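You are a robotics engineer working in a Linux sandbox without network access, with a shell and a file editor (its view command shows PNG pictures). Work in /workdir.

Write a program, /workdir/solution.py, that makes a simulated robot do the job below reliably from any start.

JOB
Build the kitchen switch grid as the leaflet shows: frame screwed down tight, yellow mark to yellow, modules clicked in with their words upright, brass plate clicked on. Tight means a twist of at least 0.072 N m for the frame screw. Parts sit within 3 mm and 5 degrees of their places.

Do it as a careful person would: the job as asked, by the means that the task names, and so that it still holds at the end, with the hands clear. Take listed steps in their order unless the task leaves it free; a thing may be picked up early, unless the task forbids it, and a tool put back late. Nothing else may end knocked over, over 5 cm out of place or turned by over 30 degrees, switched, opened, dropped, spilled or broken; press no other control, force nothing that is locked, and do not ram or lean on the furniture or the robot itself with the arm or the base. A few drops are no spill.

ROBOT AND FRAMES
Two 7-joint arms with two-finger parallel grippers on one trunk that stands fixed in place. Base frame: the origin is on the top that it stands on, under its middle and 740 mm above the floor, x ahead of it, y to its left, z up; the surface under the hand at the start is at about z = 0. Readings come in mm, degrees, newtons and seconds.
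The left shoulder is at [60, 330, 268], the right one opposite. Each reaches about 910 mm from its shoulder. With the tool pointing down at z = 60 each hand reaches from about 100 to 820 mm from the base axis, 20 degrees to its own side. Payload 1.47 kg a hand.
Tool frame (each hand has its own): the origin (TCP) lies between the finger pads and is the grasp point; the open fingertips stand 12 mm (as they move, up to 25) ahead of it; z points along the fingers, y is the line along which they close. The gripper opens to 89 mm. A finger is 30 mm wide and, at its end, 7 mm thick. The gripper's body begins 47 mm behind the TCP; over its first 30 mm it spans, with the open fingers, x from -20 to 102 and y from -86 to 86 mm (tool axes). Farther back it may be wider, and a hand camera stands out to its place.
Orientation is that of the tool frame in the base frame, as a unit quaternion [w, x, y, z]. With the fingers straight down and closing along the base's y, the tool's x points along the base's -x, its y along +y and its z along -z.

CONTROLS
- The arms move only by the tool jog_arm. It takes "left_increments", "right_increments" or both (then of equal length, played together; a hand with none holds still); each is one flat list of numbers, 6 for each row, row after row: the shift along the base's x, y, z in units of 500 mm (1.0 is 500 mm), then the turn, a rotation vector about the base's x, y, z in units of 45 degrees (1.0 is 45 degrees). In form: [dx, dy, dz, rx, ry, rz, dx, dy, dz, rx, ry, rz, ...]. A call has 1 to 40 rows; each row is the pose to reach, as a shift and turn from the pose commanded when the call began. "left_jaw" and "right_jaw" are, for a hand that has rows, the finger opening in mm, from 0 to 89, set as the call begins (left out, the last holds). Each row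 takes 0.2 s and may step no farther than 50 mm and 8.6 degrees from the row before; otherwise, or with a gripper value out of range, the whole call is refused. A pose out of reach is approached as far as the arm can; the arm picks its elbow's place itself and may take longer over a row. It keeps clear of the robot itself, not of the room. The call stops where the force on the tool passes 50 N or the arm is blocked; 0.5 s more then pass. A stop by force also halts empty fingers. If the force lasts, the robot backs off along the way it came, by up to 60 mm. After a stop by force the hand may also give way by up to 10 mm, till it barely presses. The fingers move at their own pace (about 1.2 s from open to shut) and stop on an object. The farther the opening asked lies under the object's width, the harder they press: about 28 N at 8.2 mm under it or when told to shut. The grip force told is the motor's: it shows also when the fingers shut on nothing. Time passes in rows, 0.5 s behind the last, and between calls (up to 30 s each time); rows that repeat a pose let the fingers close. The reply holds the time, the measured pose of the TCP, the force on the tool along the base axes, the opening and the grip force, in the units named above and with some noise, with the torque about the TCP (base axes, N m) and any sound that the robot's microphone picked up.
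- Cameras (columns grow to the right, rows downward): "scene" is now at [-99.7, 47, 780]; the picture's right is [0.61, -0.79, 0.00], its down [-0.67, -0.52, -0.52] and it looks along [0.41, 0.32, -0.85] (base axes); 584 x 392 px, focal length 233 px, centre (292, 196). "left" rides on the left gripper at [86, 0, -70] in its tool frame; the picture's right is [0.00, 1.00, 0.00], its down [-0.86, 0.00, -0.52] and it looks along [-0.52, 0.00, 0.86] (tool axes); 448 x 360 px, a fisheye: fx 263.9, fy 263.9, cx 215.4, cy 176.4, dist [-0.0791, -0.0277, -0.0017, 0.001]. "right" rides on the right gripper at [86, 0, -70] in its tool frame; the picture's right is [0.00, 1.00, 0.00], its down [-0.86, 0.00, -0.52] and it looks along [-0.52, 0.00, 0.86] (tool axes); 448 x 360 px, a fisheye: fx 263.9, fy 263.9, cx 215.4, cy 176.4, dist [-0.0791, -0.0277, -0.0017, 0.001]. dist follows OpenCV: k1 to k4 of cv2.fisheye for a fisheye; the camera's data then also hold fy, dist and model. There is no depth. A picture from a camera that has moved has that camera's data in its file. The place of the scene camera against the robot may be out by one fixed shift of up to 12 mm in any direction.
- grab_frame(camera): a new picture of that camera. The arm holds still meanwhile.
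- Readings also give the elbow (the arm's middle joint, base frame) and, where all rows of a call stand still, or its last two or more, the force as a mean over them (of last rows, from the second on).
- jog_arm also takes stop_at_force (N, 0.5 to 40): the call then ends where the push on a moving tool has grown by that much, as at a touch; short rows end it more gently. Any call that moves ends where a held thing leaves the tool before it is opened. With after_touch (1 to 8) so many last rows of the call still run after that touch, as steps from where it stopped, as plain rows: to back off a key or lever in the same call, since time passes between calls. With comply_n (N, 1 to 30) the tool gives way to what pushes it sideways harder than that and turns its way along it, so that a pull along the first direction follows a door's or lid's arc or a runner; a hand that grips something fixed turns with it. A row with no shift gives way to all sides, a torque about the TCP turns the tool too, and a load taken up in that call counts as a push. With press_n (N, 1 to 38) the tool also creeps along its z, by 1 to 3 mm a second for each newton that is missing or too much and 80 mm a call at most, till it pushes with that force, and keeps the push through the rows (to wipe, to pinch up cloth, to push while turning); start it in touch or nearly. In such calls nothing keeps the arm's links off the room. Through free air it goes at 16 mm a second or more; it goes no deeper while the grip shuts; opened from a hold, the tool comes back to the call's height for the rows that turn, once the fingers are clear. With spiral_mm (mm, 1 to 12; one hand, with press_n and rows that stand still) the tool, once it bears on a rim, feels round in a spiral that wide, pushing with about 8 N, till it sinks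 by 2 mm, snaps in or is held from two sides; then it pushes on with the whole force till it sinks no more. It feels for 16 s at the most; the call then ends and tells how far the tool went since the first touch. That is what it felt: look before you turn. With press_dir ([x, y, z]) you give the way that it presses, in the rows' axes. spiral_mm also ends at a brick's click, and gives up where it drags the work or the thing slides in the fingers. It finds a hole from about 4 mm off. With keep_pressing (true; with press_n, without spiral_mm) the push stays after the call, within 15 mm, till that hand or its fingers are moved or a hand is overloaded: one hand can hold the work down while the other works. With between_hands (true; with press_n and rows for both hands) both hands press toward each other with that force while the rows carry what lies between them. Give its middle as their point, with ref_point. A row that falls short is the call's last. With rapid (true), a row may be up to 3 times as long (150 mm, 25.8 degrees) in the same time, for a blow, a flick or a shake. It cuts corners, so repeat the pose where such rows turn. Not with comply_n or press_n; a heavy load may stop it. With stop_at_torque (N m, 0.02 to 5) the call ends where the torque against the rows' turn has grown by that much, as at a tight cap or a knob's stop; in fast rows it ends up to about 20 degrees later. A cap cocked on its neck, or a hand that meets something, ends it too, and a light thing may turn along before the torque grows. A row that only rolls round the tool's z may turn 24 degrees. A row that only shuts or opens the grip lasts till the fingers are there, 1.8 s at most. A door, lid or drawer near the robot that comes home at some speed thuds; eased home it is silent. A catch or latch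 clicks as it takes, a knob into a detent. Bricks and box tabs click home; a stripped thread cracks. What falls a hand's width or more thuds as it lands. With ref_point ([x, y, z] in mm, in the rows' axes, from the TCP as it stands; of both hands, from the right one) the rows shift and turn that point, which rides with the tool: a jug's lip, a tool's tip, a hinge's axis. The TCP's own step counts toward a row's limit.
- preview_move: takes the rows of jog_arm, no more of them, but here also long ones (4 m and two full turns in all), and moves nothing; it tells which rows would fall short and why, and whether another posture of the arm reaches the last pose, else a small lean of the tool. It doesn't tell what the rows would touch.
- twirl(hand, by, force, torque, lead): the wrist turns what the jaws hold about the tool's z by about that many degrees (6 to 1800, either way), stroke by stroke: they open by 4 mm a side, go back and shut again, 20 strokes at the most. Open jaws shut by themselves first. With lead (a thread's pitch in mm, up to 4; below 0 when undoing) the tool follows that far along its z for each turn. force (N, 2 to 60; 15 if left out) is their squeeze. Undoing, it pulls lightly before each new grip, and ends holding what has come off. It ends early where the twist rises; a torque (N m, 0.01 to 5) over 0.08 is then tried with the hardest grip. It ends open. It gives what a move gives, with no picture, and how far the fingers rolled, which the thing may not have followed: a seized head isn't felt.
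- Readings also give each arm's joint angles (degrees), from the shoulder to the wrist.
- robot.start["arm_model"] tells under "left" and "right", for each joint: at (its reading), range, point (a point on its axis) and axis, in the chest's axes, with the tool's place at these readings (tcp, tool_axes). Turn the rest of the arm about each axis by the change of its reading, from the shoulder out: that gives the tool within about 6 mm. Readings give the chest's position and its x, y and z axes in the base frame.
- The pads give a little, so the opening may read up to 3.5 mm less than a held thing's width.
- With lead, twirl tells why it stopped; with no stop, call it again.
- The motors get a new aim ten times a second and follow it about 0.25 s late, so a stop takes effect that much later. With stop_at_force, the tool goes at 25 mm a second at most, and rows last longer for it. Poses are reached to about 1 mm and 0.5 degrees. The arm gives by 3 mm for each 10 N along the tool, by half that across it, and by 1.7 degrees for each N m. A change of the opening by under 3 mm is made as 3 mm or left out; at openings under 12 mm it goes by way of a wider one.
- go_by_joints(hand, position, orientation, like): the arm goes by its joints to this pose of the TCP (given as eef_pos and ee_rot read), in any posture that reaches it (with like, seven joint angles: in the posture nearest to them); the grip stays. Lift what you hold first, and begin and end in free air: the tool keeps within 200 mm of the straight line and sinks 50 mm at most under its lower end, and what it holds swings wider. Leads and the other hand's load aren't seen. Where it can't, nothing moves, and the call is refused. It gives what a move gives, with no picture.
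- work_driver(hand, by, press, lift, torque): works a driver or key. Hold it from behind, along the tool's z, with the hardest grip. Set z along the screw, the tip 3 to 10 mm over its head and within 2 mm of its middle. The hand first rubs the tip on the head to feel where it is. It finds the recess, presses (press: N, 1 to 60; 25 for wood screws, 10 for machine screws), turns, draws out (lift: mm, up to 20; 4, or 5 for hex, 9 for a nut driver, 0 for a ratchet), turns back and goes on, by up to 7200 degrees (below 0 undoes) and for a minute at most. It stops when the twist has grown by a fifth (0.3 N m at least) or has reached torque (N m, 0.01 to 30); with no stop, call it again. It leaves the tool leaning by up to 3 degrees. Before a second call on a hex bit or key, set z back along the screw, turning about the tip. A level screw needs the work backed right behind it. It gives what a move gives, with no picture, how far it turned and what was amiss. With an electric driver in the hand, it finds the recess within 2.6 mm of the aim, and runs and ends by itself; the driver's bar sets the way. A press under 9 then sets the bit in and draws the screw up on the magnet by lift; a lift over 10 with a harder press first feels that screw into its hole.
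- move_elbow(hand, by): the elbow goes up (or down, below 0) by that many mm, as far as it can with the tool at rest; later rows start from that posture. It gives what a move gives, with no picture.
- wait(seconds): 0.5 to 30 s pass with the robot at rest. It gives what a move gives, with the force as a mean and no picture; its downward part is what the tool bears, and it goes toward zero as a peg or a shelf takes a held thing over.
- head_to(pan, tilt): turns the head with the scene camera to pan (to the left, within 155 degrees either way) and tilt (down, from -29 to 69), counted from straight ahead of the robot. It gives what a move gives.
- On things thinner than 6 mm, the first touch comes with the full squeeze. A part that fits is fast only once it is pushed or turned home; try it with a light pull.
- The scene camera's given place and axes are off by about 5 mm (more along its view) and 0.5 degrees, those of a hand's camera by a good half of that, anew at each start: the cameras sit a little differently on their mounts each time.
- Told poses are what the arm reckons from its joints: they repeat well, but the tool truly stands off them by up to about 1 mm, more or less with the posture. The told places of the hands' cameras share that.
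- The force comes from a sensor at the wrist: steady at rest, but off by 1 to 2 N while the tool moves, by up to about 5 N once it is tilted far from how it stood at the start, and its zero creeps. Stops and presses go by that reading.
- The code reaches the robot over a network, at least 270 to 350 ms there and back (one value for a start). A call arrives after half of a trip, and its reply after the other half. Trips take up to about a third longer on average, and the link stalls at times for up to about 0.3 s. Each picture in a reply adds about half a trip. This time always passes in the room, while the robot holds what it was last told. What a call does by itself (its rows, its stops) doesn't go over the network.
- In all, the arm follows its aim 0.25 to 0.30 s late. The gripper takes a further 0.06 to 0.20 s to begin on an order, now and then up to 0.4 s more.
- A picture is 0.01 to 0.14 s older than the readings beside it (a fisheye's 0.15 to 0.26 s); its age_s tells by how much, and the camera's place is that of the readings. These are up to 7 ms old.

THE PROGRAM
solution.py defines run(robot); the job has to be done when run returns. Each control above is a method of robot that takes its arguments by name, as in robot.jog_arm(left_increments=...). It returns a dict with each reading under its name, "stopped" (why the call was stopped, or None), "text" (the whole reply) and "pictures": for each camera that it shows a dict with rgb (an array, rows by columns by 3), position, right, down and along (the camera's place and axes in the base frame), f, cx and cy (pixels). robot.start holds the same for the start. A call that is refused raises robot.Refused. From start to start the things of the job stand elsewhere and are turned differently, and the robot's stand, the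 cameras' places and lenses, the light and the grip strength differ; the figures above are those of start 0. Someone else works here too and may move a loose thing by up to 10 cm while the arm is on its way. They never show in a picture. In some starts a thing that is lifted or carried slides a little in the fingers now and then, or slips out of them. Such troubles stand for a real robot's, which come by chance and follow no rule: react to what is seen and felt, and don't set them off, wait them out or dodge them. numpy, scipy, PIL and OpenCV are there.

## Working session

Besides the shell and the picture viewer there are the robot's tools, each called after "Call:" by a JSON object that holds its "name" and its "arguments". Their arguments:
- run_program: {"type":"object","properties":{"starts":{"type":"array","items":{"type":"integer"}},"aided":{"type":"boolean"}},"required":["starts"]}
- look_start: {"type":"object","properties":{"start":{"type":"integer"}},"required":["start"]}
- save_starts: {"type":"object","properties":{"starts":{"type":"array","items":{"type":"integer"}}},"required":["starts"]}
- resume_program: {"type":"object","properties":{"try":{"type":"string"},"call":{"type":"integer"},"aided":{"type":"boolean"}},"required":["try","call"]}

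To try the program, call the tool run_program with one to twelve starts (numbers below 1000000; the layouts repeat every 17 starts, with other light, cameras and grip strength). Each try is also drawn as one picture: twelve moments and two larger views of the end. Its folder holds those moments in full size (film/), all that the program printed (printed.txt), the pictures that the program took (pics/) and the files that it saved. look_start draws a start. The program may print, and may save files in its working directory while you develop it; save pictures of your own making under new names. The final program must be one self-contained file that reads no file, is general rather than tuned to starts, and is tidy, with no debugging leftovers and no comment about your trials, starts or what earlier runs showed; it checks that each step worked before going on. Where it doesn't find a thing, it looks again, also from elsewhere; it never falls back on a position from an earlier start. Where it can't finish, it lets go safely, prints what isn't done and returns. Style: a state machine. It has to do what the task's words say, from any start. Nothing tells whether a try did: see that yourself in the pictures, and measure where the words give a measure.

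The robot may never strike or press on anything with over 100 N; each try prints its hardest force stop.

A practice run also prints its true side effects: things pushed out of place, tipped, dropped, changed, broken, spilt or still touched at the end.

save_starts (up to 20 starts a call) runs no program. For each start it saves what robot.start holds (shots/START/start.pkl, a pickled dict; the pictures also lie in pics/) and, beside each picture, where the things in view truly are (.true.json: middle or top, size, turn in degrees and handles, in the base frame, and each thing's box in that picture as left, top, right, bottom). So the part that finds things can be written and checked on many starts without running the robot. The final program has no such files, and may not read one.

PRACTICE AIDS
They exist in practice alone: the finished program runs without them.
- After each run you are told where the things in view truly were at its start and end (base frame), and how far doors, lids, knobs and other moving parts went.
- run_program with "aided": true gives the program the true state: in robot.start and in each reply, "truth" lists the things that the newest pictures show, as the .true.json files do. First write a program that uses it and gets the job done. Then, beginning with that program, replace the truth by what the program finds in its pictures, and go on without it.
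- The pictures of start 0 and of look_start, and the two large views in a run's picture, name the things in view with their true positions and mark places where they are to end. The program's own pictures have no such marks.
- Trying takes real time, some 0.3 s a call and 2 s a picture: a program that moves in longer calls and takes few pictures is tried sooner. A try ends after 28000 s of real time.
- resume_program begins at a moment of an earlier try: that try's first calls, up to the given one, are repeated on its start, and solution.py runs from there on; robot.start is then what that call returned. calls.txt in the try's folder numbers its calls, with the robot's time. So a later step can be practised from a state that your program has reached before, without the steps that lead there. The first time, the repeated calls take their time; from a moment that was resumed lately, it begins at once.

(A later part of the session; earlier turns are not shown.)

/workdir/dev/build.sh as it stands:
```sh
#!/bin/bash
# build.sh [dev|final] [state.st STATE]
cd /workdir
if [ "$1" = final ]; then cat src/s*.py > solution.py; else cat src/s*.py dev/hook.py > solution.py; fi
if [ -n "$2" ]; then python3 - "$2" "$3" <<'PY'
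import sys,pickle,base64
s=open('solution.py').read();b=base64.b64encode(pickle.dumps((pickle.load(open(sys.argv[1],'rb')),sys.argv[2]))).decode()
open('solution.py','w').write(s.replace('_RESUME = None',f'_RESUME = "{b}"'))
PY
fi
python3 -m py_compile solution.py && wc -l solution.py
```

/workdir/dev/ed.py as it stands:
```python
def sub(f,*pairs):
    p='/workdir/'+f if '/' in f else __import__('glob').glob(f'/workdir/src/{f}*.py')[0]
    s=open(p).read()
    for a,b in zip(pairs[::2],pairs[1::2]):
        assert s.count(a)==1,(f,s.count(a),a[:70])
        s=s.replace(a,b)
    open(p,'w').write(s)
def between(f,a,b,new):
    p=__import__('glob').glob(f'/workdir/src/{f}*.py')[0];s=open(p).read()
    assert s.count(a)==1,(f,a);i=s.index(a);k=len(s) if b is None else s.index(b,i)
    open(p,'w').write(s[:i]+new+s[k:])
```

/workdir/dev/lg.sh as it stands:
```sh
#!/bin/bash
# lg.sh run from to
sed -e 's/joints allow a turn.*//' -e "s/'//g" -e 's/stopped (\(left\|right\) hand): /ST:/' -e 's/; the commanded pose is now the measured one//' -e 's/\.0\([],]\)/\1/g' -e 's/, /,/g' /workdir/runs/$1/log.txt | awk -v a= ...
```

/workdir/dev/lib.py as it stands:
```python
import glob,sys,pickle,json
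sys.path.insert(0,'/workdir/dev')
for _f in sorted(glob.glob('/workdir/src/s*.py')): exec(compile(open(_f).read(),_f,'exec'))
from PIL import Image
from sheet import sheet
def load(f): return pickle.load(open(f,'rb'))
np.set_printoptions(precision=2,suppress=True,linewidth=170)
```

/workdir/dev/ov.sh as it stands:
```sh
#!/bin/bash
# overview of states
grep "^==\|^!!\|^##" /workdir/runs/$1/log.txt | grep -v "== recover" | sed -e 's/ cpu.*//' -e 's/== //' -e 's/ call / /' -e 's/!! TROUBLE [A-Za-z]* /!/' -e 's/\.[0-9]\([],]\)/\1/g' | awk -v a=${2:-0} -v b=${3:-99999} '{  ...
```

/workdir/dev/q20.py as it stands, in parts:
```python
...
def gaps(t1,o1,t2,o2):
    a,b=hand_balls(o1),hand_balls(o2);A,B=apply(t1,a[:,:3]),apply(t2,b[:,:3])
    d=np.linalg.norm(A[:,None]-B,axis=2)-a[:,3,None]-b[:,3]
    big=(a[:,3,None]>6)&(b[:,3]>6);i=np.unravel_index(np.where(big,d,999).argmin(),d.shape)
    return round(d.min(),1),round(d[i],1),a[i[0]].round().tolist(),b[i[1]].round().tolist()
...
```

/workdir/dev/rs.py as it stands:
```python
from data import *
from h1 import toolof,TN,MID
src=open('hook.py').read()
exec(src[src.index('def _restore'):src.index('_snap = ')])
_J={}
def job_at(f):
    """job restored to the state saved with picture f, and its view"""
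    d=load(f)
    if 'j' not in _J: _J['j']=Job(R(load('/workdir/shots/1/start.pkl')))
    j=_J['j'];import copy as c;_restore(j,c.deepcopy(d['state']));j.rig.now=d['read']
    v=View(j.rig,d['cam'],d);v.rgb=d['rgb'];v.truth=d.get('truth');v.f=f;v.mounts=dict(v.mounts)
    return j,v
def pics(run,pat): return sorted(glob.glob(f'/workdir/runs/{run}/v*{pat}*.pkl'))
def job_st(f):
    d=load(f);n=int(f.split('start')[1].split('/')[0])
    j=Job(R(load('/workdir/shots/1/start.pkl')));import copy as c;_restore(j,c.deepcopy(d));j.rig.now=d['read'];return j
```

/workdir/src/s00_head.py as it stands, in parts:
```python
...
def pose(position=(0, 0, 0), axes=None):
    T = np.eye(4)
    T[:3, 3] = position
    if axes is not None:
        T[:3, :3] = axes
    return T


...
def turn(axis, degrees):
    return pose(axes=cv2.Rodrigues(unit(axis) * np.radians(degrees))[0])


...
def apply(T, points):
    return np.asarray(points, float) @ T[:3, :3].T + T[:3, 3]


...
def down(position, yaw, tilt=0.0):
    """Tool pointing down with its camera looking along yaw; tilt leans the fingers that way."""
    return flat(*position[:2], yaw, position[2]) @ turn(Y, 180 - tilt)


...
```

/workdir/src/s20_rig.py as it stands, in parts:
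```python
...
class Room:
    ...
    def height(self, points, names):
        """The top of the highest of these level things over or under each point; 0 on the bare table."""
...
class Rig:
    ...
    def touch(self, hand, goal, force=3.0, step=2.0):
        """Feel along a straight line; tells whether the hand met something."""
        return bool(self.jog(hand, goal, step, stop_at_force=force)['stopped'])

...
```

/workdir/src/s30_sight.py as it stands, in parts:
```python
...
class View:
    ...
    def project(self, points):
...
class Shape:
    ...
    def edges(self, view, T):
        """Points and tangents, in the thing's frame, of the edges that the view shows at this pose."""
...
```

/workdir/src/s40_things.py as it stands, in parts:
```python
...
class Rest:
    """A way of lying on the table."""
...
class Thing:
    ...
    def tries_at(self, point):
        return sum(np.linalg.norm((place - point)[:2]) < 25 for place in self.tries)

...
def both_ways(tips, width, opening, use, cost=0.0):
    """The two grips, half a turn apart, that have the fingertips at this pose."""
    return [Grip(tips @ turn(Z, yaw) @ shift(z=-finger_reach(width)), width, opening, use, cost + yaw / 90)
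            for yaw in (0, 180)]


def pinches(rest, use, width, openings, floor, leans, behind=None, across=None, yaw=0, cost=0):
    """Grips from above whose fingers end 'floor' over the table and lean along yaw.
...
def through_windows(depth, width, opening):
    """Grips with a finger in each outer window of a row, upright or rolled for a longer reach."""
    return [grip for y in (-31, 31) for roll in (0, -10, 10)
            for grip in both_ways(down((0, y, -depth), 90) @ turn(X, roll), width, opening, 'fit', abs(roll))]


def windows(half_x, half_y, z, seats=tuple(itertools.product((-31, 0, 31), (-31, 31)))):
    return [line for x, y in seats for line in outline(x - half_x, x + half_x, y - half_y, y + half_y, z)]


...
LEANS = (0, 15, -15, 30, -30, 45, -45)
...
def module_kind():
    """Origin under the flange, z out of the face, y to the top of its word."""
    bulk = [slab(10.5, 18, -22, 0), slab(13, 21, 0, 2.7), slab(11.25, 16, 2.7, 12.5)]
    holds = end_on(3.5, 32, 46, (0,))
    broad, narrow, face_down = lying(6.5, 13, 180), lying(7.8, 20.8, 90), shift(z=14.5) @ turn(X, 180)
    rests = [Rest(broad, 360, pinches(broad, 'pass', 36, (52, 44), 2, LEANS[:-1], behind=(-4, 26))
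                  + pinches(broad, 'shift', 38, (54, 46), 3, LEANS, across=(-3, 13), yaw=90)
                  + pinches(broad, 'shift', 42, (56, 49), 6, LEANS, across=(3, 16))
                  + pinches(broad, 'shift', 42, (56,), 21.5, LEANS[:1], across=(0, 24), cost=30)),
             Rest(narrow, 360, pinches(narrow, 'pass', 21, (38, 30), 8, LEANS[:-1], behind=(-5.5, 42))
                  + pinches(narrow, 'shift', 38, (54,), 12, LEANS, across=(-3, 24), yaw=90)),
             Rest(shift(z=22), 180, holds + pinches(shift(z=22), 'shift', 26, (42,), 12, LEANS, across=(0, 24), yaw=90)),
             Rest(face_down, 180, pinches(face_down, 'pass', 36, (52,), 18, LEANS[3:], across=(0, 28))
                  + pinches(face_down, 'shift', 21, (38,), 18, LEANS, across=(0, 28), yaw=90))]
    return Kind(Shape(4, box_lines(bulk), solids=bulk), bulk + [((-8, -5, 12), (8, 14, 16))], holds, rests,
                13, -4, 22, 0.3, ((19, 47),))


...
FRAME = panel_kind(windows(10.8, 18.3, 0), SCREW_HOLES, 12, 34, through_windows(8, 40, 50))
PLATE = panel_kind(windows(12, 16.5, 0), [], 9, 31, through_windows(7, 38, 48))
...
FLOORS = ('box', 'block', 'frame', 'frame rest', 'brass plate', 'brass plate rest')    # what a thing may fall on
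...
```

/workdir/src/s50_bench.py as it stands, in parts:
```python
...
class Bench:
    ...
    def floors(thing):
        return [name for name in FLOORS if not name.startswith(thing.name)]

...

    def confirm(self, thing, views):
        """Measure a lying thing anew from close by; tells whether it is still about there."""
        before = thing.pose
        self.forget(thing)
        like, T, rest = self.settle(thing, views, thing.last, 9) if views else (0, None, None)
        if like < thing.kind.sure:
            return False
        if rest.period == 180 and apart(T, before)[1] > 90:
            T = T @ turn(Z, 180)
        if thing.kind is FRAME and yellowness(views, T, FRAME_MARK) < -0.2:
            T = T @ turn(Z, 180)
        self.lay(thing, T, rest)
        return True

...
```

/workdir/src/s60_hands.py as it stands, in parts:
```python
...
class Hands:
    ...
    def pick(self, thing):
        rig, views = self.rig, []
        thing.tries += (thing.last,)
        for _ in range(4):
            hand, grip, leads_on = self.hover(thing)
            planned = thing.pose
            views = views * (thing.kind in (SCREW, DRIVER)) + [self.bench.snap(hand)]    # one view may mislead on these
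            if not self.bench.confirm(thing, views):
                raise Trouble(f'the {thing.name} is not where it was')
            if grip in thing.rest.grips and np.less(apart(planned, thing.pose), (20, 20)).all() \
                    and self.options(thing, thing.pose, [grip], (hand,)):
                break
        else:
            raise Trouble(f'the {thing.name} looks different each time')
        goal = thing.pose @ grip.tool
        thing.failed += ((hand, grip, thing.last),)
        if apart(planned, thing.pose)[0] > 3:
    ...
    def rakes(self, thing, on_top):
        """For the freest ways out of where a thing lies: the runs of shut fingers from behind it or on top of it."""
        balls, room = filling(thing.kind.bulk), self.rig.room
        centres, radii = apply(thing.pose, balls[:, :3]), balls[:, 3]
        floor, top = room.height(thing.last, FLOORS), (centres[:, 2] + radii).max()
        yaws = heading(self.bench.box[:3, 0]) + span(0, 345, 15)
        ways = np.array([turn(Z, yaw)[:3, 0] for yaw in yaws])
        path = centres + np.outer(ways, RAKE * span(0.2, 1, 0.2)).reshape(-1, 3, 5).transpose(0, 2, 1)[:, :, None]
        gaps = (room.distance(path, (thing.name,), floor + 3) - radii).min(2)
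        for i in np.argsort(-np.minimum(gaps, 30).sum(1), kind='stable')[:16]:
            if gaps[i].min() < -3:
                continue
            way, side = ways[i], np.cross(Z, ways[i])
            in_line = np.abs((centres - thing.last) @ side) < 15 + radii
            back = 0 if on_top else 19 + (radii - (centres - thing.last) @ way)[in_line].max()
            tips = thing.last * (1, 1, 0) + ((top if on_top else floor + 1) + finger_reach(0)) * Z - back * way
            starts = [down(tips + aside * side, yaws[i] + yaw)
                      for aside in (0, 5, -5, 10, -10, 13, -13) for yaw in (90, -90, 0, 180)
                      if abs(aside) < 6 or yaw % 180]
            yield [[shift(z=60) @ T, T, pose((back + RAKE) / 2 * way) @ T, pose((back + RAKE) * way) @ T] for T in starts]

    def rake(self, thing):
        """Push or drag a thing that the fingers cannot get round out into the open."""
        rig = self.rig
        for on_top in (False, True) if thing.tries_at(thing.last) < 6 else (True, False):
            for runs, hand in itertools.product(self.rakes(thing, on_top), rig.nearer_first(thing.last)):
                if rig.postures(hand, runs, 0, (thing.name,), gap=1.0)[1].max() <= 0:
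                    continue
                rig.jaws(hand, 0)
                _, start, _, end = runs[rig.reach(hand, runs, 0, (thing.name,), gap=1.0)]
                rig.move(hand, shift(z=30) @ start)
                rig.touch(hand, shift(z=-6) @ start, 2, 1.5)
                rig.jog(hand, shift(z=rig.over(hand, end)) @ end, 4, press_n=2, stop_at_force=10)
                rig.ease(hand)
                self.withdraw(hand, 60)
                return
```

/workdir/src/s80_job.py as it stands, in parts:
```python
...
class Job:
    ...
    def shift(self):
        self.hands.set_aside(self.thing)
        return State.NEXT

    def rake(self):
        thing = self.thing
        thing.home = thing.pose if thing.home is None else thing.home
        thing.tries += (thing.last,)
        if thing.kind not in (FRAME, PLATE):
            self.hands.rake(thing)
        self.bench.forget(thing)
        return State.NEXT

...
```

```bash
cd /workdir; for s in 87 93 95; do echo "--- $s"; dev/ov.sh 040_start$s | tail -c 1100; grep "## DROP" runs/040_start$s/log.txt | tail -3; done; cat dev/tr.py
```

```text
--- 87
1; ## DROP neon [307, 23, 124]; !DROP; find_neon 577; pick_neon 585; hand_over_neon 593; ## DROP neon [290, -26, 143]; !DROP; find_neon 599; pick_neon 604; hand_over_neon 613; fit_neon 625; pick_middlefuse 644; hand_over_middlefuse 654; fit_middlefuse 664; ## DROP middle fuse [281, -52, 160]; !DROP; find_middlefuse 670; pick_middlefuse 677; shift_middlefuse 687; pick_middlefuse 693; hand_over_middlefuse 701; fit_middlefuse 711; pick_rightfuse 739; hand_over_rightfuse 752; ## DROP right fuse [239, 3, 153]; !DROP; find_rightfuse 759; !the right fuse is nowhere to be seen; find_rightfuse 815; !the right fuse is nowhere to be seen; find_rightfuse 868; !the right fuse is nowhere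 to be seen; find_rightfuse 921; !the right fuse is nowhere to be seen; find_rightfuse 974; !the right fuse is nowhere to be seen; find_rightfuse 1028; !the right fuse is nowhere to be seen; find_rightfuse 1081; !the right fuse is nowhere to be seen; find_rightfuse 1134; !the right fuse is nowhere to be seen; find_rightfuse 1187; !the right fuse is nowhere to be seen; give_up_rightfuse 1241; clear_rightfuse 1241; 
## DROP neon [290.8, -26.0, 143.2]
## DROP middle fuse [281.2, -52.7, 160.1]
## DROP right fuse [239.3, 3.8, 153.7]
--- 93
find_box 0; survey 1; pick_frame 41; fit_frame 49; ## DROP frame [648, -11, 117]; !DROP; find_frame 54; pick_frame 59; !no hand gets at the frame; rake_frame 60; find_frame 60; rake_frame 64; find_frame 64; pick_frame 68; !no hand gets at the frame; find_frame 69; pick_frame 127; !no hand gets at the frame; rake_frame 128; find_frame 128; pick_frame 132; !no hand gets at the frame; find_frame 133; pick_frame 187; !no hand gets at the frame; rake_frame 188; find_frame 188; pick_frame 192; !no hand gets at the frame; find_frame 193; pick_frame 249; !no hand gets at the frame; rake_frame 250; find_frame 250; pick_frame 254; !no hand gets at the frame; rake_frame 255; find_frame 255; rake_frame 259; find_frame 259; pick_frame 263; !no hand gets at the frame; give_up_frame 263; clear_frame 263; 
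## DROP frame [648.4, -11.0, 117.4]
--- 95
32, 118, 84]; !DROP; find_fridgeswitch 443; pick_fridgeswitch 448; !the fridge switch is not where it was; find_fridgeswitch 455; pick_fridgeswitch 462; !the fridge switch is not where it was; find_fridgeswitch 469; rake_fridgeswitch 476; find_fridgeswitch 482; pick_fridgeswitch 487; shift_fridgeswitch 495; find_fridgeswitch 501; pick_fridgeswitch 506; !the fridge switch is not where it was; find_fridgeswitch 513; pick_fridgeswitch 519; !the fridge switch is not where it was; find_fridgeswitch 526; rake_fridgeswitch 532; find_fridgeswitch 538; pick_fridgeswitch 543; !the fridge switch is not where it was; find_fridgeswitch 550; pick_fridgeswitch 602; !the fridge switch is not where it was; find_fridgeswitch 608; rake_fridgeswitch 614; find_fridgeswitch 620; pick_fridgeswitch 625; !the fridge switch is not where it was; find_fridgeswitch 632; pick_fridgeswitch 684; !the fridge switch is not where it was; find_fridgeswitch 690; rake_fridgeswitch 696; find_fridgeswitch 702; pick_fridgeswitch 707; !the fridge switch is not where it was; give_up_fridgeswitch 711; clear_fridgeswitch 711; 
## DROP hob switch [228.7, 152.6, 83.1]
## DROP fridge switch [190.8, 24.7, 137.9]
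## DROP fridge switch [332.0, 118.0, 84.6]
# tr.py RUN [names]: changes of the true poses through the run
from lib import *
run=sys.argv[1];keys=sys.argv[2:];last={}
for f in sorted(glob.glob(f'/workdir/runs/{run}/v*.pkl')):
    d=load(f)
    for t in d.get('truth') or []:
        if keys and not any(k in t['name'] for k in keys): continue
        L=last.setdefault(t['name'],[]);c=np.array(t['centre'])
        if not any(np.linalg.norm(c-p)<4 for p in L):
            print(f.split('/')[-1][1:-4].ljust(30),t['name'].ljust(18),c.round(),'yaw',t['yaw'],'tilt',t.get('tilt'))
            L.append(c);del L[:-2]
```

```bash
cd /workdir/dev && python tr.py 040_start87 fuse block brass | tail -12; echo; python tr.py 040_start95 fridge batten| tail -12; echo; python tr.py 040_start93 frame | head; echo; python tr.py 040_start85 leaflet driver block; echo; python tr.py 040_start88 batten "grid"; ./lg.sh 040_start87 745 760 | cut -c1-200; ls ../runs/040_start95/v04[4-9]* | head -12 | xargs -n1 basename; ls ../runs/040_start93/v00[5-6]* | xargs -n1 basename
```

```text
0673_find_middlefuse           fuse module        [481. -83.  12.] yaw -48.0 tilt 83
0693_shift_middlefuse          fuse module        [ 312. -200.   12.] yaw 0.0 tilt 83
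0705_hand_over_middlefuse      fuse module        [190.   0. 139.] yaw -140.0 tilt 41
0705_hand_over_middlefuse      fuse module        [481. -83.  12.] yaw -48.0 tilt 83
0715_fit_middlefuse            fuse module        [309.   1.  92.] yaw 91.0 tilt 1
0721_fit_middlefuse            fuse module        [309.   0.  86.] yaw 91.0 tilt 1
0721_fit_middlefuse            fuse module        [481. -83.  12.] yaw -48.0 tilt 83
0726_fit_middlefuse            fuse module        [309.   0.  91.] yaw -89.0 tilt 1
0744_pick_rightfuse            fuse module        [309.   0.  58.] yaw -89.0 tilt 0
0744_pick_rightfuse            fuse module        [481. -83.  12.] yaw -48.0 tilt 83
0763_find_rightfuse            fuse module        [-59. 299.  12.] yaw -174.0 tilt 83
0765_find_rightfuse            fuse module        [309.   0.  58.] yaw -89.0 tilt 0

0001_find_box                  fridge switch      [ 227. -334.   13.] yaw -85.0 tilt 83
0001_find_box                  batten rest        [515.  85.  11.] yaw -101.0 tilt 0
0001_find_box                  batten rest        [164.  72.  11.] yaw -103.0 tilt 0
0424_find_fridgeswitch         fridge switch      [148. -96.  13.] yaw 70.0 tilt 83
0446_find_fridgeswitch         fridge switch      [288. 121.  17.] yaw -11.0 tilt 172
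0485_find_fridgeswitch         fridge switch      [290.  74.  17.] yaw 0.0 tilt 172
0501_shift_fridgeswitch        fridge switch      [341. 149.  17.] yaw -3.0 tilt 172
0623_find_fridgeswitch         fridge switch      [342. 140.  17.] yaw -2.0 tilt 172
0705_find_fridgeswitch         fridge switch      [342. 116.  17.] yaw -2.0 tilt 172

0001_find_box                  grid frame         [768.  67.  28.] yaw -159.0 tilt 0
0001_find_box                  frame screw        [305. -46.   3.] yaw 89.0 tilt 83
0001_find_box                  frame screw        [322.  63.   3.] yaw -89.0 tilt 83
0057_find_frame                grid frame         [665. -10.  38.] yaw 180.0 tilt 30

0001_find_box                  screw block        [365.  85.  10.] yaw -90.0 tilt 0
0001_find_box                  leaflet            [573. 217. 133.] yaw -89.0 tilt 0
0001_find_box                  cross screwdriver  [ 302. -129.   15.] yaw -23.0 tilt 0
0199_find_screwdriver          cross screwdriver  [ 285. -156.    8.] yaw -5.0 tilt 173
0214_hand_over_screwdriver     cross screwdriver  [ 299. -133.  156.] yaw -92.0 tilt 138
0223_fit_screwdriver           cross screwdriver  [285. 355. 178.] yaw -163.0 tilt 87
0236_fit_screwdriver           cross screwdriver  [283. 244. 178.] yaw 171.0 tilt 86
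0250_hand_over_screwdriver     cross screwdriver  [ 302. -129.  150.] yaw -90.0 tilt 128
0263_put_back_screwdriver      cross screwdriver  [ 300. -127.    8.] yaw -24.0 tilt 173
0410_find_hobswitch            screw block        [365.  75.  10.] yaw -91.0 tilt 0
1016_pick_brassplate           leaflet            [580. 218. 133.] yaw -90.0 tilt 0

0001_find_box                  grid frame         [295. 185.  28.] yaw -117.0 tilt 0
0001_find_box                  batten rest        [295. 185.  11.] yaw -117.0 tilt 0
0001_find_box                  batten rest        [542. 188.  11.] yaw -73.0 tilt 0
0061_find_frame                grid frame         [316. 153.  26.] yaw -121.0 tilt 5
0061_find_frame                batten rest        [298. 189.  11.] yaw -119.0 tilt 0
0076_fit_frame                 grid frame         [340. -49.  82.] yaw -90.0 tilt 1
0086_fit_frame                 grid frame         [341. -50.  56.] yaw -90.0 tilt 0
0536_find_neon                 batten rest        [302. 194.  11.] yaw -119.0 tilt 0
0536_find_neon                 batten rest        [542. 188.  11.] yaw -73.0 tilt 0
1072_pick_brassplate           batten rest        [300. 224.  11.] yaw -112.0 tilt 0
  746 t1890 jog_a r {right_jaw: 52,d: [0,0,0,0,0,0]} [491.2,-95.5,100.8] F [-0.1,0.2,0] Tz -0.01 w 51.9  
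  747 preview every row is in reach
   grip right pass 36 52 lean 0 [481,-84,12.6] True
  748 snap right
   settle 0.52 rest 0 [0.1,-0.3,-0] 132
  749 t1892 jog_a r {d: [0.1,-0.4,-40,0,0,0.2]} [490.7,-95.5,60.6] F [-0.1,0.6,0.4] Tz -0.01 w 51.9  
  750 t1897 jog_a r {stop_at_force: 3,d: [-0,0,-35,0,0,0]} [490.9,-95.6,25.6] F [0,0.3,0.3] Tz 0.0 w 51.9  
  751 t1899 jog_a r {right_jaw: 0,d: [0,0,0,0,0,0]} [491.1,-95.5,25.9] F [-0.3,0.1,0.4] Tz -0.01 w 35.9  
  752 t1901 jog_a r {d: [0,-0,70,0,0,0]} [491.6,-95.7,95.6] F [-0.2,0.4,-0.3] Tz -0.01 w 35.9  
== hand_over_rightfuse call 752 cpu 144
  753 t1905 jog_a l {left_jaw: 46,d: [0,0,0,0,0,0]} [364.2,505.5,295.5] F [0.5,-1.3,-0.7] Tz -0.04 w 46.4  
## DROP right fuse [239.3,3.8,153.7]
  756 t1910 jog_a r {right_jaw: 54,d: [0,0,0,0,0,0]} [254.4,-8.2,156.9] F [-0.3,1.5,-0.4] Tz 0.06 w 53.8  heard: thud
  757 t1912 jog_a r {right_jaw: 0,d: [0,0,0,0,0,0]} [254.5,-8.2,156.9] F [-0.3,1.5,-0.3] Tz 0.06 w 0.0  
!! TROUBLE Trouble DROP
== recover_rightfuse call 757 cpu 145
  758 t1914 wait r {seconds: 0.5} [254.5,-8.2,156.9] F [-0.2,1.3,-0.4] Tz 0.06 w 0.0  
  759 t1916 jog_a r {right_jaw: 52,d: [0,0,0,0,0,0]} [254.5,-8.2,156.8] F [-0.5,1.6,-0.4] Tz 0.06 w 51.5  
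== find_rightfuse call 759 cpu 145
v0446_find_fridgeswitch.pkl
v0448_find_fridgeswitch.pkl
v0454_pick_fridgeswitch.pkl
v0457_find_fridgeswitch.pkl
v0462_find_fridgeswitch.pkl
v0468_pick_fridgeswitch.pkl
v0471_find_fridgeswitch.pkl
v0476_find_fridgeswitch.pkl
v0485_find_fridgeswitch.pkl
v0487_find_fridgeswitch.pkl
v0491_pick_fridgeswitch.pkl
v0057_find_frame.pkl
v0059_find_frame.pkl
v0062_find_frame.pkl
v0064_find_frame.pkl
v0066_find_frame.pkl
v0068_find_frame.pkl
```

```bash
cd /workdir/dev && cat q7.py q26.py; ./lg.sh 040_start95 443 512 | grep -v "jog_a\|preview\|wait" | cut -c1-150 | head -50; python q7.py 040_start95:448 040_start95:454 040_start95:462 040_start95:468 040_start95:487 040_start95:491 040_start95:506 040_start95:512 
```

```text
from rs import *
import cv2,sys
ims=[]
for a in sys.argv[1:]:
    run,n=a.split(':');f=glob.glob(f'/workdir/runs/{run}/v{int(n):04d}*')[0]
    j,v=job_at(f);t=j.thing
    T=j.rig.tool(t.hand)@t.in_hand if t.hand else t.pose
    c=v.project(apply(T,(0,0,t.kind.middle)));sc=5;h=40
    im=cv2.resize(v.rgb,None,fx=sc,fy=sc,interpolation=cv2.INTER_CUBIC)
    for p in v.project(apply(T,t.kind.shape.edges(v,T)[0])): cv2.circle(im,tuple(np.int32((p+.5)*sc)),1,(0,255,0),-1)
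    im=cv2.getRectSubPix(im,(2*h*sc,)*2,tuple(map(float,(c+.5)*sc)));cv2.putText(im,a[4:],(2,14),0,0.5,(0,255,0),1);ims.append(im)
while len(ims)%4: ims.append(ims[0]*0)
cv2.imwrite('a.png',np.vstack([np.hstack(ims[i:i+4]) for i in range(0,len(ims),4)])[...,::-1])
from rs import *
import sys
for a in sys.argv[1:]:
    run,n=a.split(':');f=glob.glob(f'/workdir/runs/{run}/v{int(n):04d}*')[0]
    j,v=job_at(f);t=j.thing;b=j.bench;b.set_box(b.box);t0=time.time();p=t.last;b.forget(t)
    like,T,r=b.settle(t,[v],p,9)
    print(a,round(float(like),2),apply(T,(0,0,t.kind.middle)).round(),round(float(np.degrees(np.arcsin(T[2,2])))),round(time.time()-t0,1))
== find_fridgeswitch call 443 cpu 86
  446 snap left
   settle 0.41 rest 2 [1.3,-1.2,-4] 175
  448 snap left
   settle 0.34 rest 3 [2,-0.7,0.5] 171
== pick_fridgeswitch call 448 cpu 87
   grip right pass 36 52 lean 30 [288.3,120.1,18.5] True
  454 snap right
   settle 0.27 rest 3 [0.6,2.2,-0] -2
!! TROUBLE Trouble the fridge switch is not where it was
== recover_fridgeswitch call 454 cpu 89
== find_fridgeswitch call 455 cpu 89
  457 snap left
   settle 0.5 rest 3 [-1,-1.3,-3.5] -10
  462 snap left
   settle 0.35 rest 3 [0.2,-0.5,-0.1] -7
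== pick_fridgeswitch call 462 cpu 89
   grip right pass 36 52 lean 30 [288.5,122.2,18.4] True
  468 snap right
   settle 0.25 rest 3 [-0.9,-0.4,0.9] -9
!! TROUBLE Trouble the fridge switch is not where it was
== recover_fridgeswitch call 468 cpu 91
== find_fridgeswitch call 469 cpu 91
  471 snap left
   settle 0.5 rest 3 [-0.8,-0,-3.5] 169
  476 snap left
   settle 0.34 rest 3 [-0.4,-1,-0] 172
== rake_fridgeswitch call 476 cpu 92
== find_fridgeswitch call 482 cpu 92
  485 snap left
   settle 0.48 rest 3 [0.6,2.3,-3.5] 2
  487 snap left
   settle 0.38 rest 3 [-0.1,0.6,-0] 4
== pick_fridgeswitch call 487 cpu 93
   grip left pass 36 52 lean 30 [289.7,75.1,18.5] True
  491 snap left
   settle 0.33 rest 3 [0.5,-1.2,0] 10
== shift_fridgeswitch call 495 cpu 94
  501 snap left
   settle 0.24 rest 3 [0.9,-2.6,0.2] -1
== find_fridgeswitch call 501 cpu 94
  504 snap left
   settle 0.53 rest 3 [-0.5,-0.4,-3.5] -2
  506 snap left
   settle 0.42 rest 3 [0.6,2,-0] 180
== pick_fridgeswitch call 506 cpu 95
   grip right pass 36 52 lean 30 [340.7,149.9,18.5] True
  512 snap right
   settle 0.23 rest 3 [-0,-0.6,0.4] -2
!! TROUBLE Trouble the fridge switch is not where it was
```

View /workdir/dev/a.png

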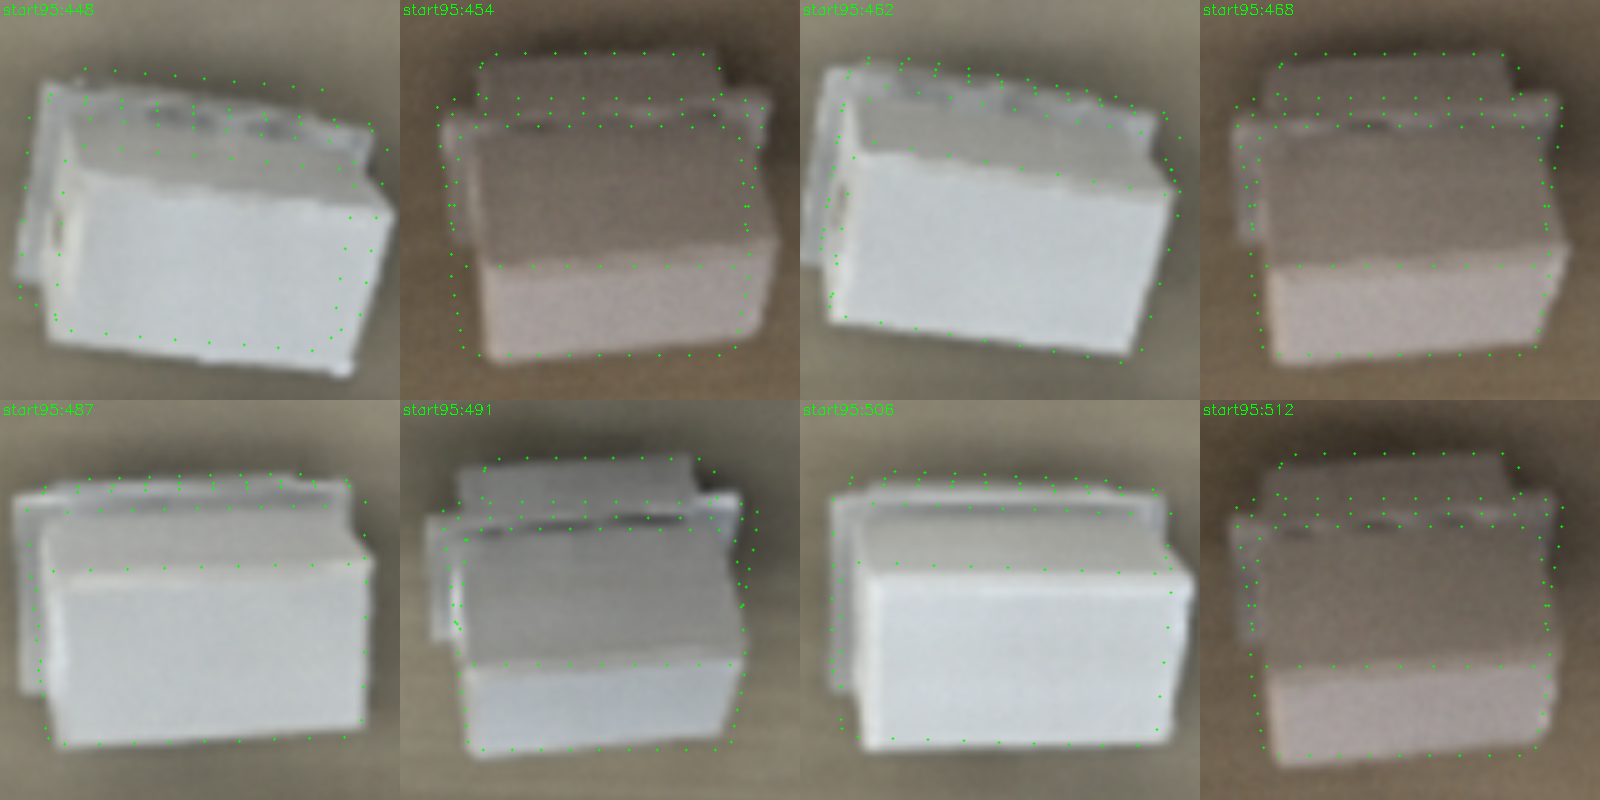

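```bash
cd /workdir/dev && ./ov.sh 040_start88 | grep -o "pick_middlefuse.*fit_middlefuse" | cut -c1-1100; python tr.py 040_start88 fuse | awk '$1>"0600" && $1<"0900"' | grep -v "476" | head -12; for s in 85 87; do ./ov.sh 040_start$s | grep -o "pick_fridge.*fit_fridgeswitch [0-9]*"| cut -c1-900; python tr.py 040_start$s fridge; done
```

```text
pick_middlefuse 632; hand_over_middlefuse 640; fit_middlefuse 652; ## DROP middle fuse [294, -71, 135]; !DROP; find_middlefuse 658; pick_middlefuse 663; !no hand gets at the middle fuse; rake_middlefuse 664; find_middlefuse 671; pick_middlefuse 680; !no hand gets at the middle fuse; rake_middlefuse 681; find_middlefuse 687; rake_middlefuse 692; find_middlefuse 698; pick_middlefuse 703; !no hand gets at the middle fuse; find_middlefuse 704; pick_middlefuse 760; !no hand gets at the middle fuse; rake_middlefuse 761; find_middlefuse 767; pick_middlefuse 772; !no hand gets at the middle fuse; find_middlefuse 773; pick_middlefuse 828; !no hand gets at the middle fuse; rake_middlefuse 829; find_middlefuse 835; pick_middlefuse 840; hand_over_middlefuse 848; fit_middlefuse
0646_hand_over_middlefuse      fuse module        [191.   0. 138.] yaw 40.0 tilt 41
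0647_hand_over_middlefuse      fuse module        [ 189. -230.   12.] yaw 169.0 tilt 83
0661_find_middlefuse           fuse module        [ 356. -147.   36.] yaw 55.0 tilt 180
0674_find_middlefuse           fuse module        [ 305. -143.   36.] yaw -64.0 tilt 180
0676_find_middlefuse           fuse module        [ 189. -230.   12.] yaw 169.0 tilt 83
0838_find_middlefuse           fuse module        [ 350. -237.   12.] yaw 85.0 tilt 83
0853_hand_over_middlefuse      fuse module        [192.   0. 139.] yaw -40.0 tilt 41
0854_hand_over_middlefuse      fuse module        [ 189. -230.   12.] yaw 169.0 tilt 83
0864_fit_middlefuse            fuse module        [309. -51.  90.] yaw -90.0 tilt 2
0870_fit_middlefuse            fuse module        [309. -50.  84.] yaw -90.0 tilt 2
0885_pick_rightfuse            fuse module        [ 189. -230.   12.] yaw 169.0 tilt 83
0885_pick_rightfuse            fuse module        [310. -50.  58.] yaw -90.0 tilt 1
pick_fridgeswitch 468; hand_over_fridgeswitch 476; ## DROP fridge switch [256, 100, 85]; !DROP; find_fridgeswitch 482; pick_fridgeswitch 488; hand_over_fridgeswitch 498; fit_fridgeswitch 508; ## DROP fridge switch [339, 124, 130]; !DROP; find_fridgeswitch 513; pick_fridgeswitch 518; !the fingers land on something at the fridge swi; pick_fridgeswitch 527; !the fingers land on something at the fridge swi; rake_fridgeswitch 537; find_fridgeswitch 544; pick_fridgeswitch 549; shift_fridgeswitch 559; pick_fridgeswitch 565; hand_over_fridgeswitch 573; fit_fridgeswitch 583
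0001_find_box                  fridge switch      [245. 136.  13.] yaw -172.0 tilt 83
0486_find_fridgeswitch         fridge switch      [207. 146.  20.] yaw 107.0 tilt 82
0502_hand_over_fridgeswitch    fridge switch      [360.   1. 140.] yaw 0.0 tilt 40
0516_find_fridgeswitch         fridge switch      [234.  91.  13.] yaw -171.0 tilt 83
0547_find_fridgeswitch         fridge switch      [273. 158.  13.] yaw -167.0 tilt 83
0565_shift_fridgeswitch        fridge switch      [387. -50.  13.] yaw 180.0 tilt 83
0577_hand_over_fridgeswitch    fridge switch      [361.   0. 138.] yaw -90.0 tilt 41
0586_fit_fridgeswitch          fridge switch      [321. 269.  91.] yaw -91.0 tilt 1
0592_fit_fridgeswitch          fridge switch      [321. 269.  86.] yaw -91.0 tilt 1
0605_pick_neon                 fridge switch      [321. 269.  59.] yaw -91.0 tilt 0
pick_fridgeswitch 431; !the fingers land on something at the fridge swi; pick_fridgeswitch 441; !the fingers land on something at the fridge swi; rake_fridgeswitch 449; find_fridgeswitch 455; pick_fridgeswitch 460; shift_fridgeswitch 468; ## DROP fridge switch [300, -168, 82]; !DROP; find_fridgeswitch 473; pick_fridgeswitch 478; hand_over_fridgeswitch 486; ## DROP fridge switch [224, -61, 111]; !DROP; find_fridgeswitch 493; pick_fridgeswitch 498; hand_over_fridgeswitch 506; fit_fridgeswitch 516
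0001_find_box                  fridge switch      [ 346. -225.   13.] yaw 94.0 tilt 83
0389_find_hobswitch            fridge switch      [ 348. -221.   13.] yaw 92.0 tilt 83
0458_find_fridgeswitch         fridge switch      [ 291. -150.   13.] yaw 121.0 tilt 83
0476_find_fridgeswitch         fridge switch      [ 334. -229.   13.] yaw -96.0 tilt 83
0496_find_fridgeswitch         fridge switch      [214.  -6.  20.] yaw -155.0 tilt 82
0510_hand_over_fridgeswitch    fridge switch      [189.   2. 251.] yaw 0.0 tilt 40
0519_fit_fridgeswitch          fridge switch      [371. -33.  92.] yaw 90.0 tilt 0
0526_fit_fridgeswitch          fridge switch      [371. -31.  87.] yaw 90.0 tilt 4
0557_pick_neon                 fridge switch      [371. -30.  59.] yaw -90.0 tilt 0
```

```bash
cd /workdir/dev && cat > e42.py <<'EOF'
from ed import *
sub('s40','''    rests = [Rest(broad,''','''    on_face = pinches(face_down, 'pass', 36, (52,), 18, LEANS[3:], across=(0, 28)) \\
        + pinches(face_down, 'shift', 21, (38,), 18, LEANS, across=(0, 28), yaw=90) \\
        + pinches(face_down, 'shift', 36, (52, 44), 18, LEANS[:3], across=(0, 28), cost=10)
    rests = [Rest(broad,''',
'''             Rest(face_down, 180, pinches(face_down, 'pass', 36, (52,), 18, LEANS[3:], across=(0, 28))
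                  + pinches(face_down, 'shift', 21, (38,), 18, LEANS, across=(0, 28), yaw=90))]
''','''             Rest(face_down, 180, on_face), Rest(face_down @ turn(X, -8), 360, on_face)]    # the last: on its rocker
''')
sub('s50','''    def confirm(self, thing, views):''','''    def confirm(self, thing, views, strict=True):''',
'''        if like < thing.kind.sure:
            return False
''','''        if like < thing.kind.sure * (1 if strict else 0.7):
            return False
''')
sub('s60','''self.bench.confirm(thing, views):
                raise''','''self.bench.confirm(thing, views, strict=thing.tries_at(thing.last) < 2):
                raise''',
'''        floor, top = room.height(thing.last, FLOORS), (centres[:, 2] + radii).max()
''','''        floor = room.height(thing.last, self.bench.floors(thing))
        top = min((centres[:, 2] + radii).max(), thing.last[2] + 20)
''',
'''            if gaps[i].min() < -3:
''','''            if gaps[i].min() < -3 - radii.max() / 4:
''',
'''        for on_top in (False, True) if thing.tries_at(thing.last) < 6 else (True, False):
''','''        first_on_top = thing.tries_at(thing.last) >= 6 or thing.kind in (FRAME, PLATE)
        for on_top in first_on_top, not first_on_top:
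''',
'''rig.touch(hand, shift(z=-6) @ start, 2, 1.5)''','''rig.touch(hand, shift(z=-25) @ start, 2, 1.5)''')
sub('s80','''        if thing.kind not in (FRAME, PLATE):
            self.hands.rake(thing)
''','''        if thing.kind not in (FRAME, PLATE) or thing.pose[2, 2] < np.cos(np.radians(12)):    # not with its rest
            self.hands.rake(thing)
''')
EOF
python e42.py; python q26.py 040_start95:448 040_start95:454 040_start95:462 040_start95:468 040_start95:487 040_start95:491 040_start95:506 040_start95:512; cat q24.py; ls ../runs/040_start93/*.st | head -12; ls ../runs/040_start88/*rake*
```

```text
040_start95:448 0.45 [288. 121.  19.] -82 0.3
040_start95:454 0.38 [289. 121.  19.] -82 0.3
040_start95:462 0.46 [288. 120.  19.] -82 0.3
040_start95:468 0.38 [289. 122.  19.] -82 0.4
040_start95:487 0.48 [290.  73.  19.] -82 0.3
040_start95:491 0.42 [290.  73.  19.] -82 0.4
040_start95:506 0.51 [341. 148.  19.] -82 0.3
040_start95:512 0.36 [341. 149.  19.] -82 0.3
from rs import *
import sys
j=job_st(glob.glob(f'/workdir/runs/{sys.argv[1]}/s{int(sys.argv[2]):04d}*')[0]);t=j.thing;H=j.hands;rig=j.rig
B=inverse(j.bench.box)
print(t.name,apply(B,t.last).round(1))
for on_top in (False,True):
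    t0=time.time()
    for runs in H.rakes(t,on_top):
        w=[rig.postures(h,runs,0,(t.name,),gap=1.0)[1] for h in HANDS]
        if max(x.max() for x in w)>0:
            i=np.max(w,0).argmax();print(on_top,'way',round(heading((B@runs[0][3]-B@runs[0][1])[:3,3])),'start',(B@runs[i][1])[:3,3].round(1),[(x>0).sum() for x in w])
    print(time.time()-t0)
../runs/040_start93/s0000_find_box.st
../runs/040_start93/s0001_survey.st
../runs/040_start93/s0041_pick_frame.st
../runs/040_start93/s0049_fit_frame.st
../runs/040_start93/s0052_recover_frame.st
../runs/040_start93/s0054_find_frame.st
../runs/040_start93/s0059_pick_frame.st
../runs/040_start93/s0059_recover_frame.st
../runs/040_start93/s0060_find_frame.st
../runs/040_start93/s0060_rake_frame.st
../runs/040_start93/s0064_find_frame.st
../runs/040_start93/s0064_rake_frame.st
../runs/040_start88/s0664_rake_middlefuse.st
../runs/040_start88/s0681_rake_middlefuse.st
../runs/040_start88/s0692_rake_middlefuse.st
../runs/040_start88/s0761_rake_middlefuse.st
../runs/040_start88/s0829_rake_middlefuse.st
```

```bash
cd /workdir/dev && python q24.py 040_start93 60; python q24.py 040_start88 692; python q7.py 040_start93:59 >/dev/null; python - <<'EOF'
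from rs import *
ims=[]
for n in (57,59,64):
    j,v=job_at(glob.glob(f'/workdir/runs/040_start93/v{n:04d}*')[0]);t=j.thing
    im=cv2.resize(v.rgb,None,fx=1.4,fy=1.4)
    T=job_st('/workdir/runs/040_start93/s0060_rake_frame.st').thing.pose
    for p in v.project(apply(T,FRAME.shape.edges(v,T)[0])): cv2.circle(im,tuple(np.int32((p+.5)*1.4)),1,(0,255,0),-1)
    ims.append(im)
print(T.round(2))
cv2.imwrite('a.png',np.hstack(ims)[...,::-1])
EOF
```

```text
frame [-118.7  -30.8   43.8]
0.01925063133239746
0.018717050552368164
middle fuse [ 96.4 -35.   36. ]
4.317804336547852
True way 30 start [ 96.4 -35.   77.6] [np.int64(17), np.int64(13)]
True way 15 start [ 96.4 -35.   77.6] [np.int64(20), np.int64(20)]
True way 45 start [ 96.4 -35.   77.6] [np.int64(18), np.int64(18)]
True way 0 start [ 96.4 -35.   77.6] [np.int64(20), np.int64(20)]
True way 60 start [ 96.4 -35.   77.6] [np.int64(16), np.int64(16)]
True way -15 start [ 96.4 -35.   77.6] [np.int64(20), np.int64(20)]
True way 75 start [ 96.4 -35.   77.6] [np.int64(16), np.int64(16)]
True way -30 start [ 96.4 -35.   77.6] [np.int64(20), np.int64(20)]
True way -45 start [ 96.4 -35.   77.6] [np.int64(18), np.int64(18)]
True way 90 start [ 96.4 -35.   77.6] [np.int64(16), np.int64(16)]
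True way -60 start [ 96.4 -35.   77.6] [np.int64(11), np.int64(16)]
2.766547203063965
[[ -0.86  -0.     0.5  669.26]
 [ -0.    -1.    -0.    -9.26]
 [  0.5   -0.     0.86  44.  ]
 [  0.     0.     0.     1.  ]]
```

View /workdir/dev/a.png

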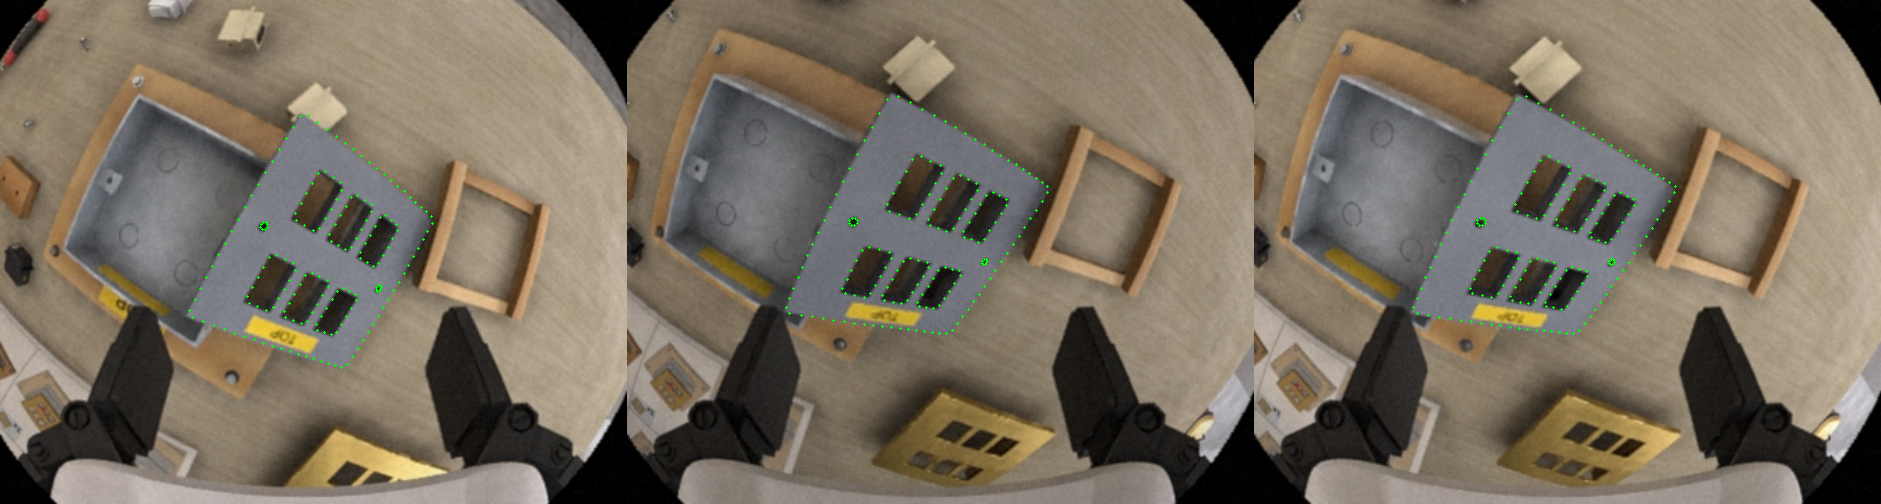

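```bash
cd /workdir/dev && cat > e43.py <<'EOF'
from ed import *
between('s40','def through_windows(','def windows(','''def through_windows(depth, width, opening):
    """Grips with a finger in each outer window of a row: upright, rolled for a longer reach, or aslant."""
    grips = []
    for y in (-31, 31):
        for roll in (0, -10, 10):
            grips += both_ways(down((0, y, -depth), 90) @ turn(X, roll), width, opening, 'fit', abs(roll))
        for axis, angle in ((X, 20), (X, -20), (X, 30), (X, -30), (Y, 20), (Y, -20)):
            tips = down((0, y, -1.5), 90) @ turn(axis, angle) @ shift(z=4 + abs(angle) / 2.5)
            across = round(width * abs(tips[0, 1]) + 2 * abs(tips[2, 1]))
            grips += both_ways(tips, across, across + 7, 'shift', abs(angle))
    return grips


''')
EOF
python e43.py; cat q22.py; python q22.py 040_start93 59 | head -20; cd ..; dev/build.sh dev runs/040_start93/s0059_pick_frame.st PICK; sed -n 57,61p runs/040_start93/calls.txt
```

```text
from rs import *
import sys
j=job_st(glob.glob(f'/workdir/runs/{sys.argv[1]}/s{int(sys.argv[2]):04d}*')[0]);t=j.thing;H=j.hands
print(t.name,t.last.round(),'feet',[a.foot.round() for a in j.rig.arms.values()],'box',j.bench.box[:3,3].round(),round(heading(j.bench.box[:3,0])))
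for n,b in j.rig.room.boxes.items(): print('  ',n,b[0][0][:3,3].round(),end=';')
print()
if t.pose is not None:
    for h,g,run in H.options(t,t.pose,t.rest.grips):
        print(h,g.use,g.width,g.opening,round(g.cost,1),H.leads_on(t,h,g))
for h in HANDS: print(h,len(H.takes(t,h,'fit')))
frame [669.  -9.  44.] feet [array([ 60., 330.,   0.]), array([  60., -330.,    0.])] box [550. -40.   0.] 180
   left foot [ 60. 330.  12.];   right foot [  60. -330.   12.];   post [ 0.  0. 20.];   box [550. -45. -11.];   bolts [655.  43.  22.];   leaflet [ 458. -385.  104.];   wall [ 550. -693.  750.];   frame rest [815.  85.  11.];   brass plate [ 821. -203.   27.];   brass plate rest [ 871. -205.   11.];   block [ 335. -115.   10.];   screwdriver [111. -47.   8.];   oven switch [275. 178.  12.];   hob switch [ 388. -192.   12.];   neon [ 225. -152.   12.];   fridge switch [406. 145.  12.];   middle fuse [610.  86.  12.];   right fuse [499. 130.  12.];   left screw [326.  62.   3.];   right screw [307. -44.   3.];   frame [666.  -9.  39.];
right shift 36 43 30.0 False
right shift 36 43 30.0 False
left shift 36 43 30.0 False
left shift 36 43 30.0 False
right shift 36 43 32.0 False
right shift 36 43 32.0 False
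left shift 36 43 32.0 False
left shift 36 43 32.0 False
left 18
right 17
2279 solution.py
57 159.1 s grab_frame
58 170.8 s go_by_joints
59 171.2 s grab_frame
60 174.8 s wait
61 176.8 s go_by_joints
```

```bash
cd /workdir; dev/build.sh dev runs/040_start93/s0059_pick_frame.st 'PICK!'
```

```text
2279 solution.py
```

Call:
{"name": "resume_program", "arguments": {"try": "040_start93", "call": 59, "aided": true}}

```text
start 93: the program ran to its end; ended at 1042 s after 344 calls; force stops 0; side effects: none; picture: runs/041_start93/film.png
truly, at the start (base frame, mm): grid frame middle [768.0, 67.0, 28.0], turned -159.0 degrees; frame screw middle [305.0, -46.0, 3.0], turned 89.0 degrees; frame screw middle [322.0, 63.0, 3.0], turned -89.0 degrees; oven switch middle [282.0, 177.0, 13.0], turned 171.0 degrees; hob switch middle [389.0, -184.0, 13.0], turned -93.0 degrees; fridge switch middle [406.0, 136.0, 13.0], turned 97.0 degrees; neon indicator middle [231.0, -147.0, 13.0], turned -141.0 degrees; fuse module middle [603.0, 87.0, 12.0], turned -15.0 degrees; fuse module middle [506.0, 130.0, 12.0], turned -163.0 degrees; brass cover plate middle [820.0, -203.0, 27.0], turned 179.0 degrees; screw block middle [335.0, -115.0, 10.0], turned 180.0 degrees; leaflet middle [458.0, -350.0, 133.0], turned -176.0 degrees; cross screwdriver middle [127.0, 1.0, 15.0], turned -108.0 degrees
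truly, at the end (base frame, mm): grid frame middle [672.0, -12.0, 36.0], turned -180.0 degrees; frame screw middle [305.0, -46.0, 3.0], turned 89.0 degrees; frame screw middle [322.0, 63.0, 3.0], turned -89.0 degrees; oven switch middle [282.0, 177.0, 13.0], turned 171.0 degrees; hob switch middle [389.0, -184.0, 13.0], turned -93.0 degrees; fridge switch middle [406.0, 136.0, 13.0], turned 97.0 degrees; neon indicator middle [231.0, -147.0, 13.0], turned -141.0 degrees; fuse module middle [603.0, 87.0, 12.0], turned -15.0 degrees; fuse module middle [506.0, 130.0, 12.0], turned -163.0 degrees; brass cover plate middle [820.0, -203.0, 27.0], turned 179.0 degrees; leaflet middle [458.0, -350.0, 133.0], turned -176.0 degrees; screw block middle [335.0, -115.0, 10.0], turned 180.0 degrees
PICK: the fingers land on something at the frame
PICK: the fingers land on something at the frame
PICK: the fingers land on something at the frame
PICK: the left hand falls short by 6 mm and 0 degrees
PICK: the fingers land on something at the frame
PICK: the fingers land on something at the frame
PICK: the fingers land on something at the frame
PICK: the fingers land on something at the frame
PICK: the fingers land on something at the frame
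PICK: the fingers land on something at the frame
PICK: the fingers land on something at the frame
PICK: the fingers land on something at the frame
PICK: the fingers land on something at the frame
PICK: the fingers land on something at the frame
PICK: the fingers land on something at the frame
PICK: the fingers land on something at the frame
Not done: frame not fitted, left screw not fitted, right screw not fitted, oven switch not fitted, hob switch not fitted, fridge switch not fitted, neon not fitted, middle fuse not fitted, right fuse not fitted, brass plate not fitted, left screw not tight, right screw not tight
sim 1042.0 calls 344
```

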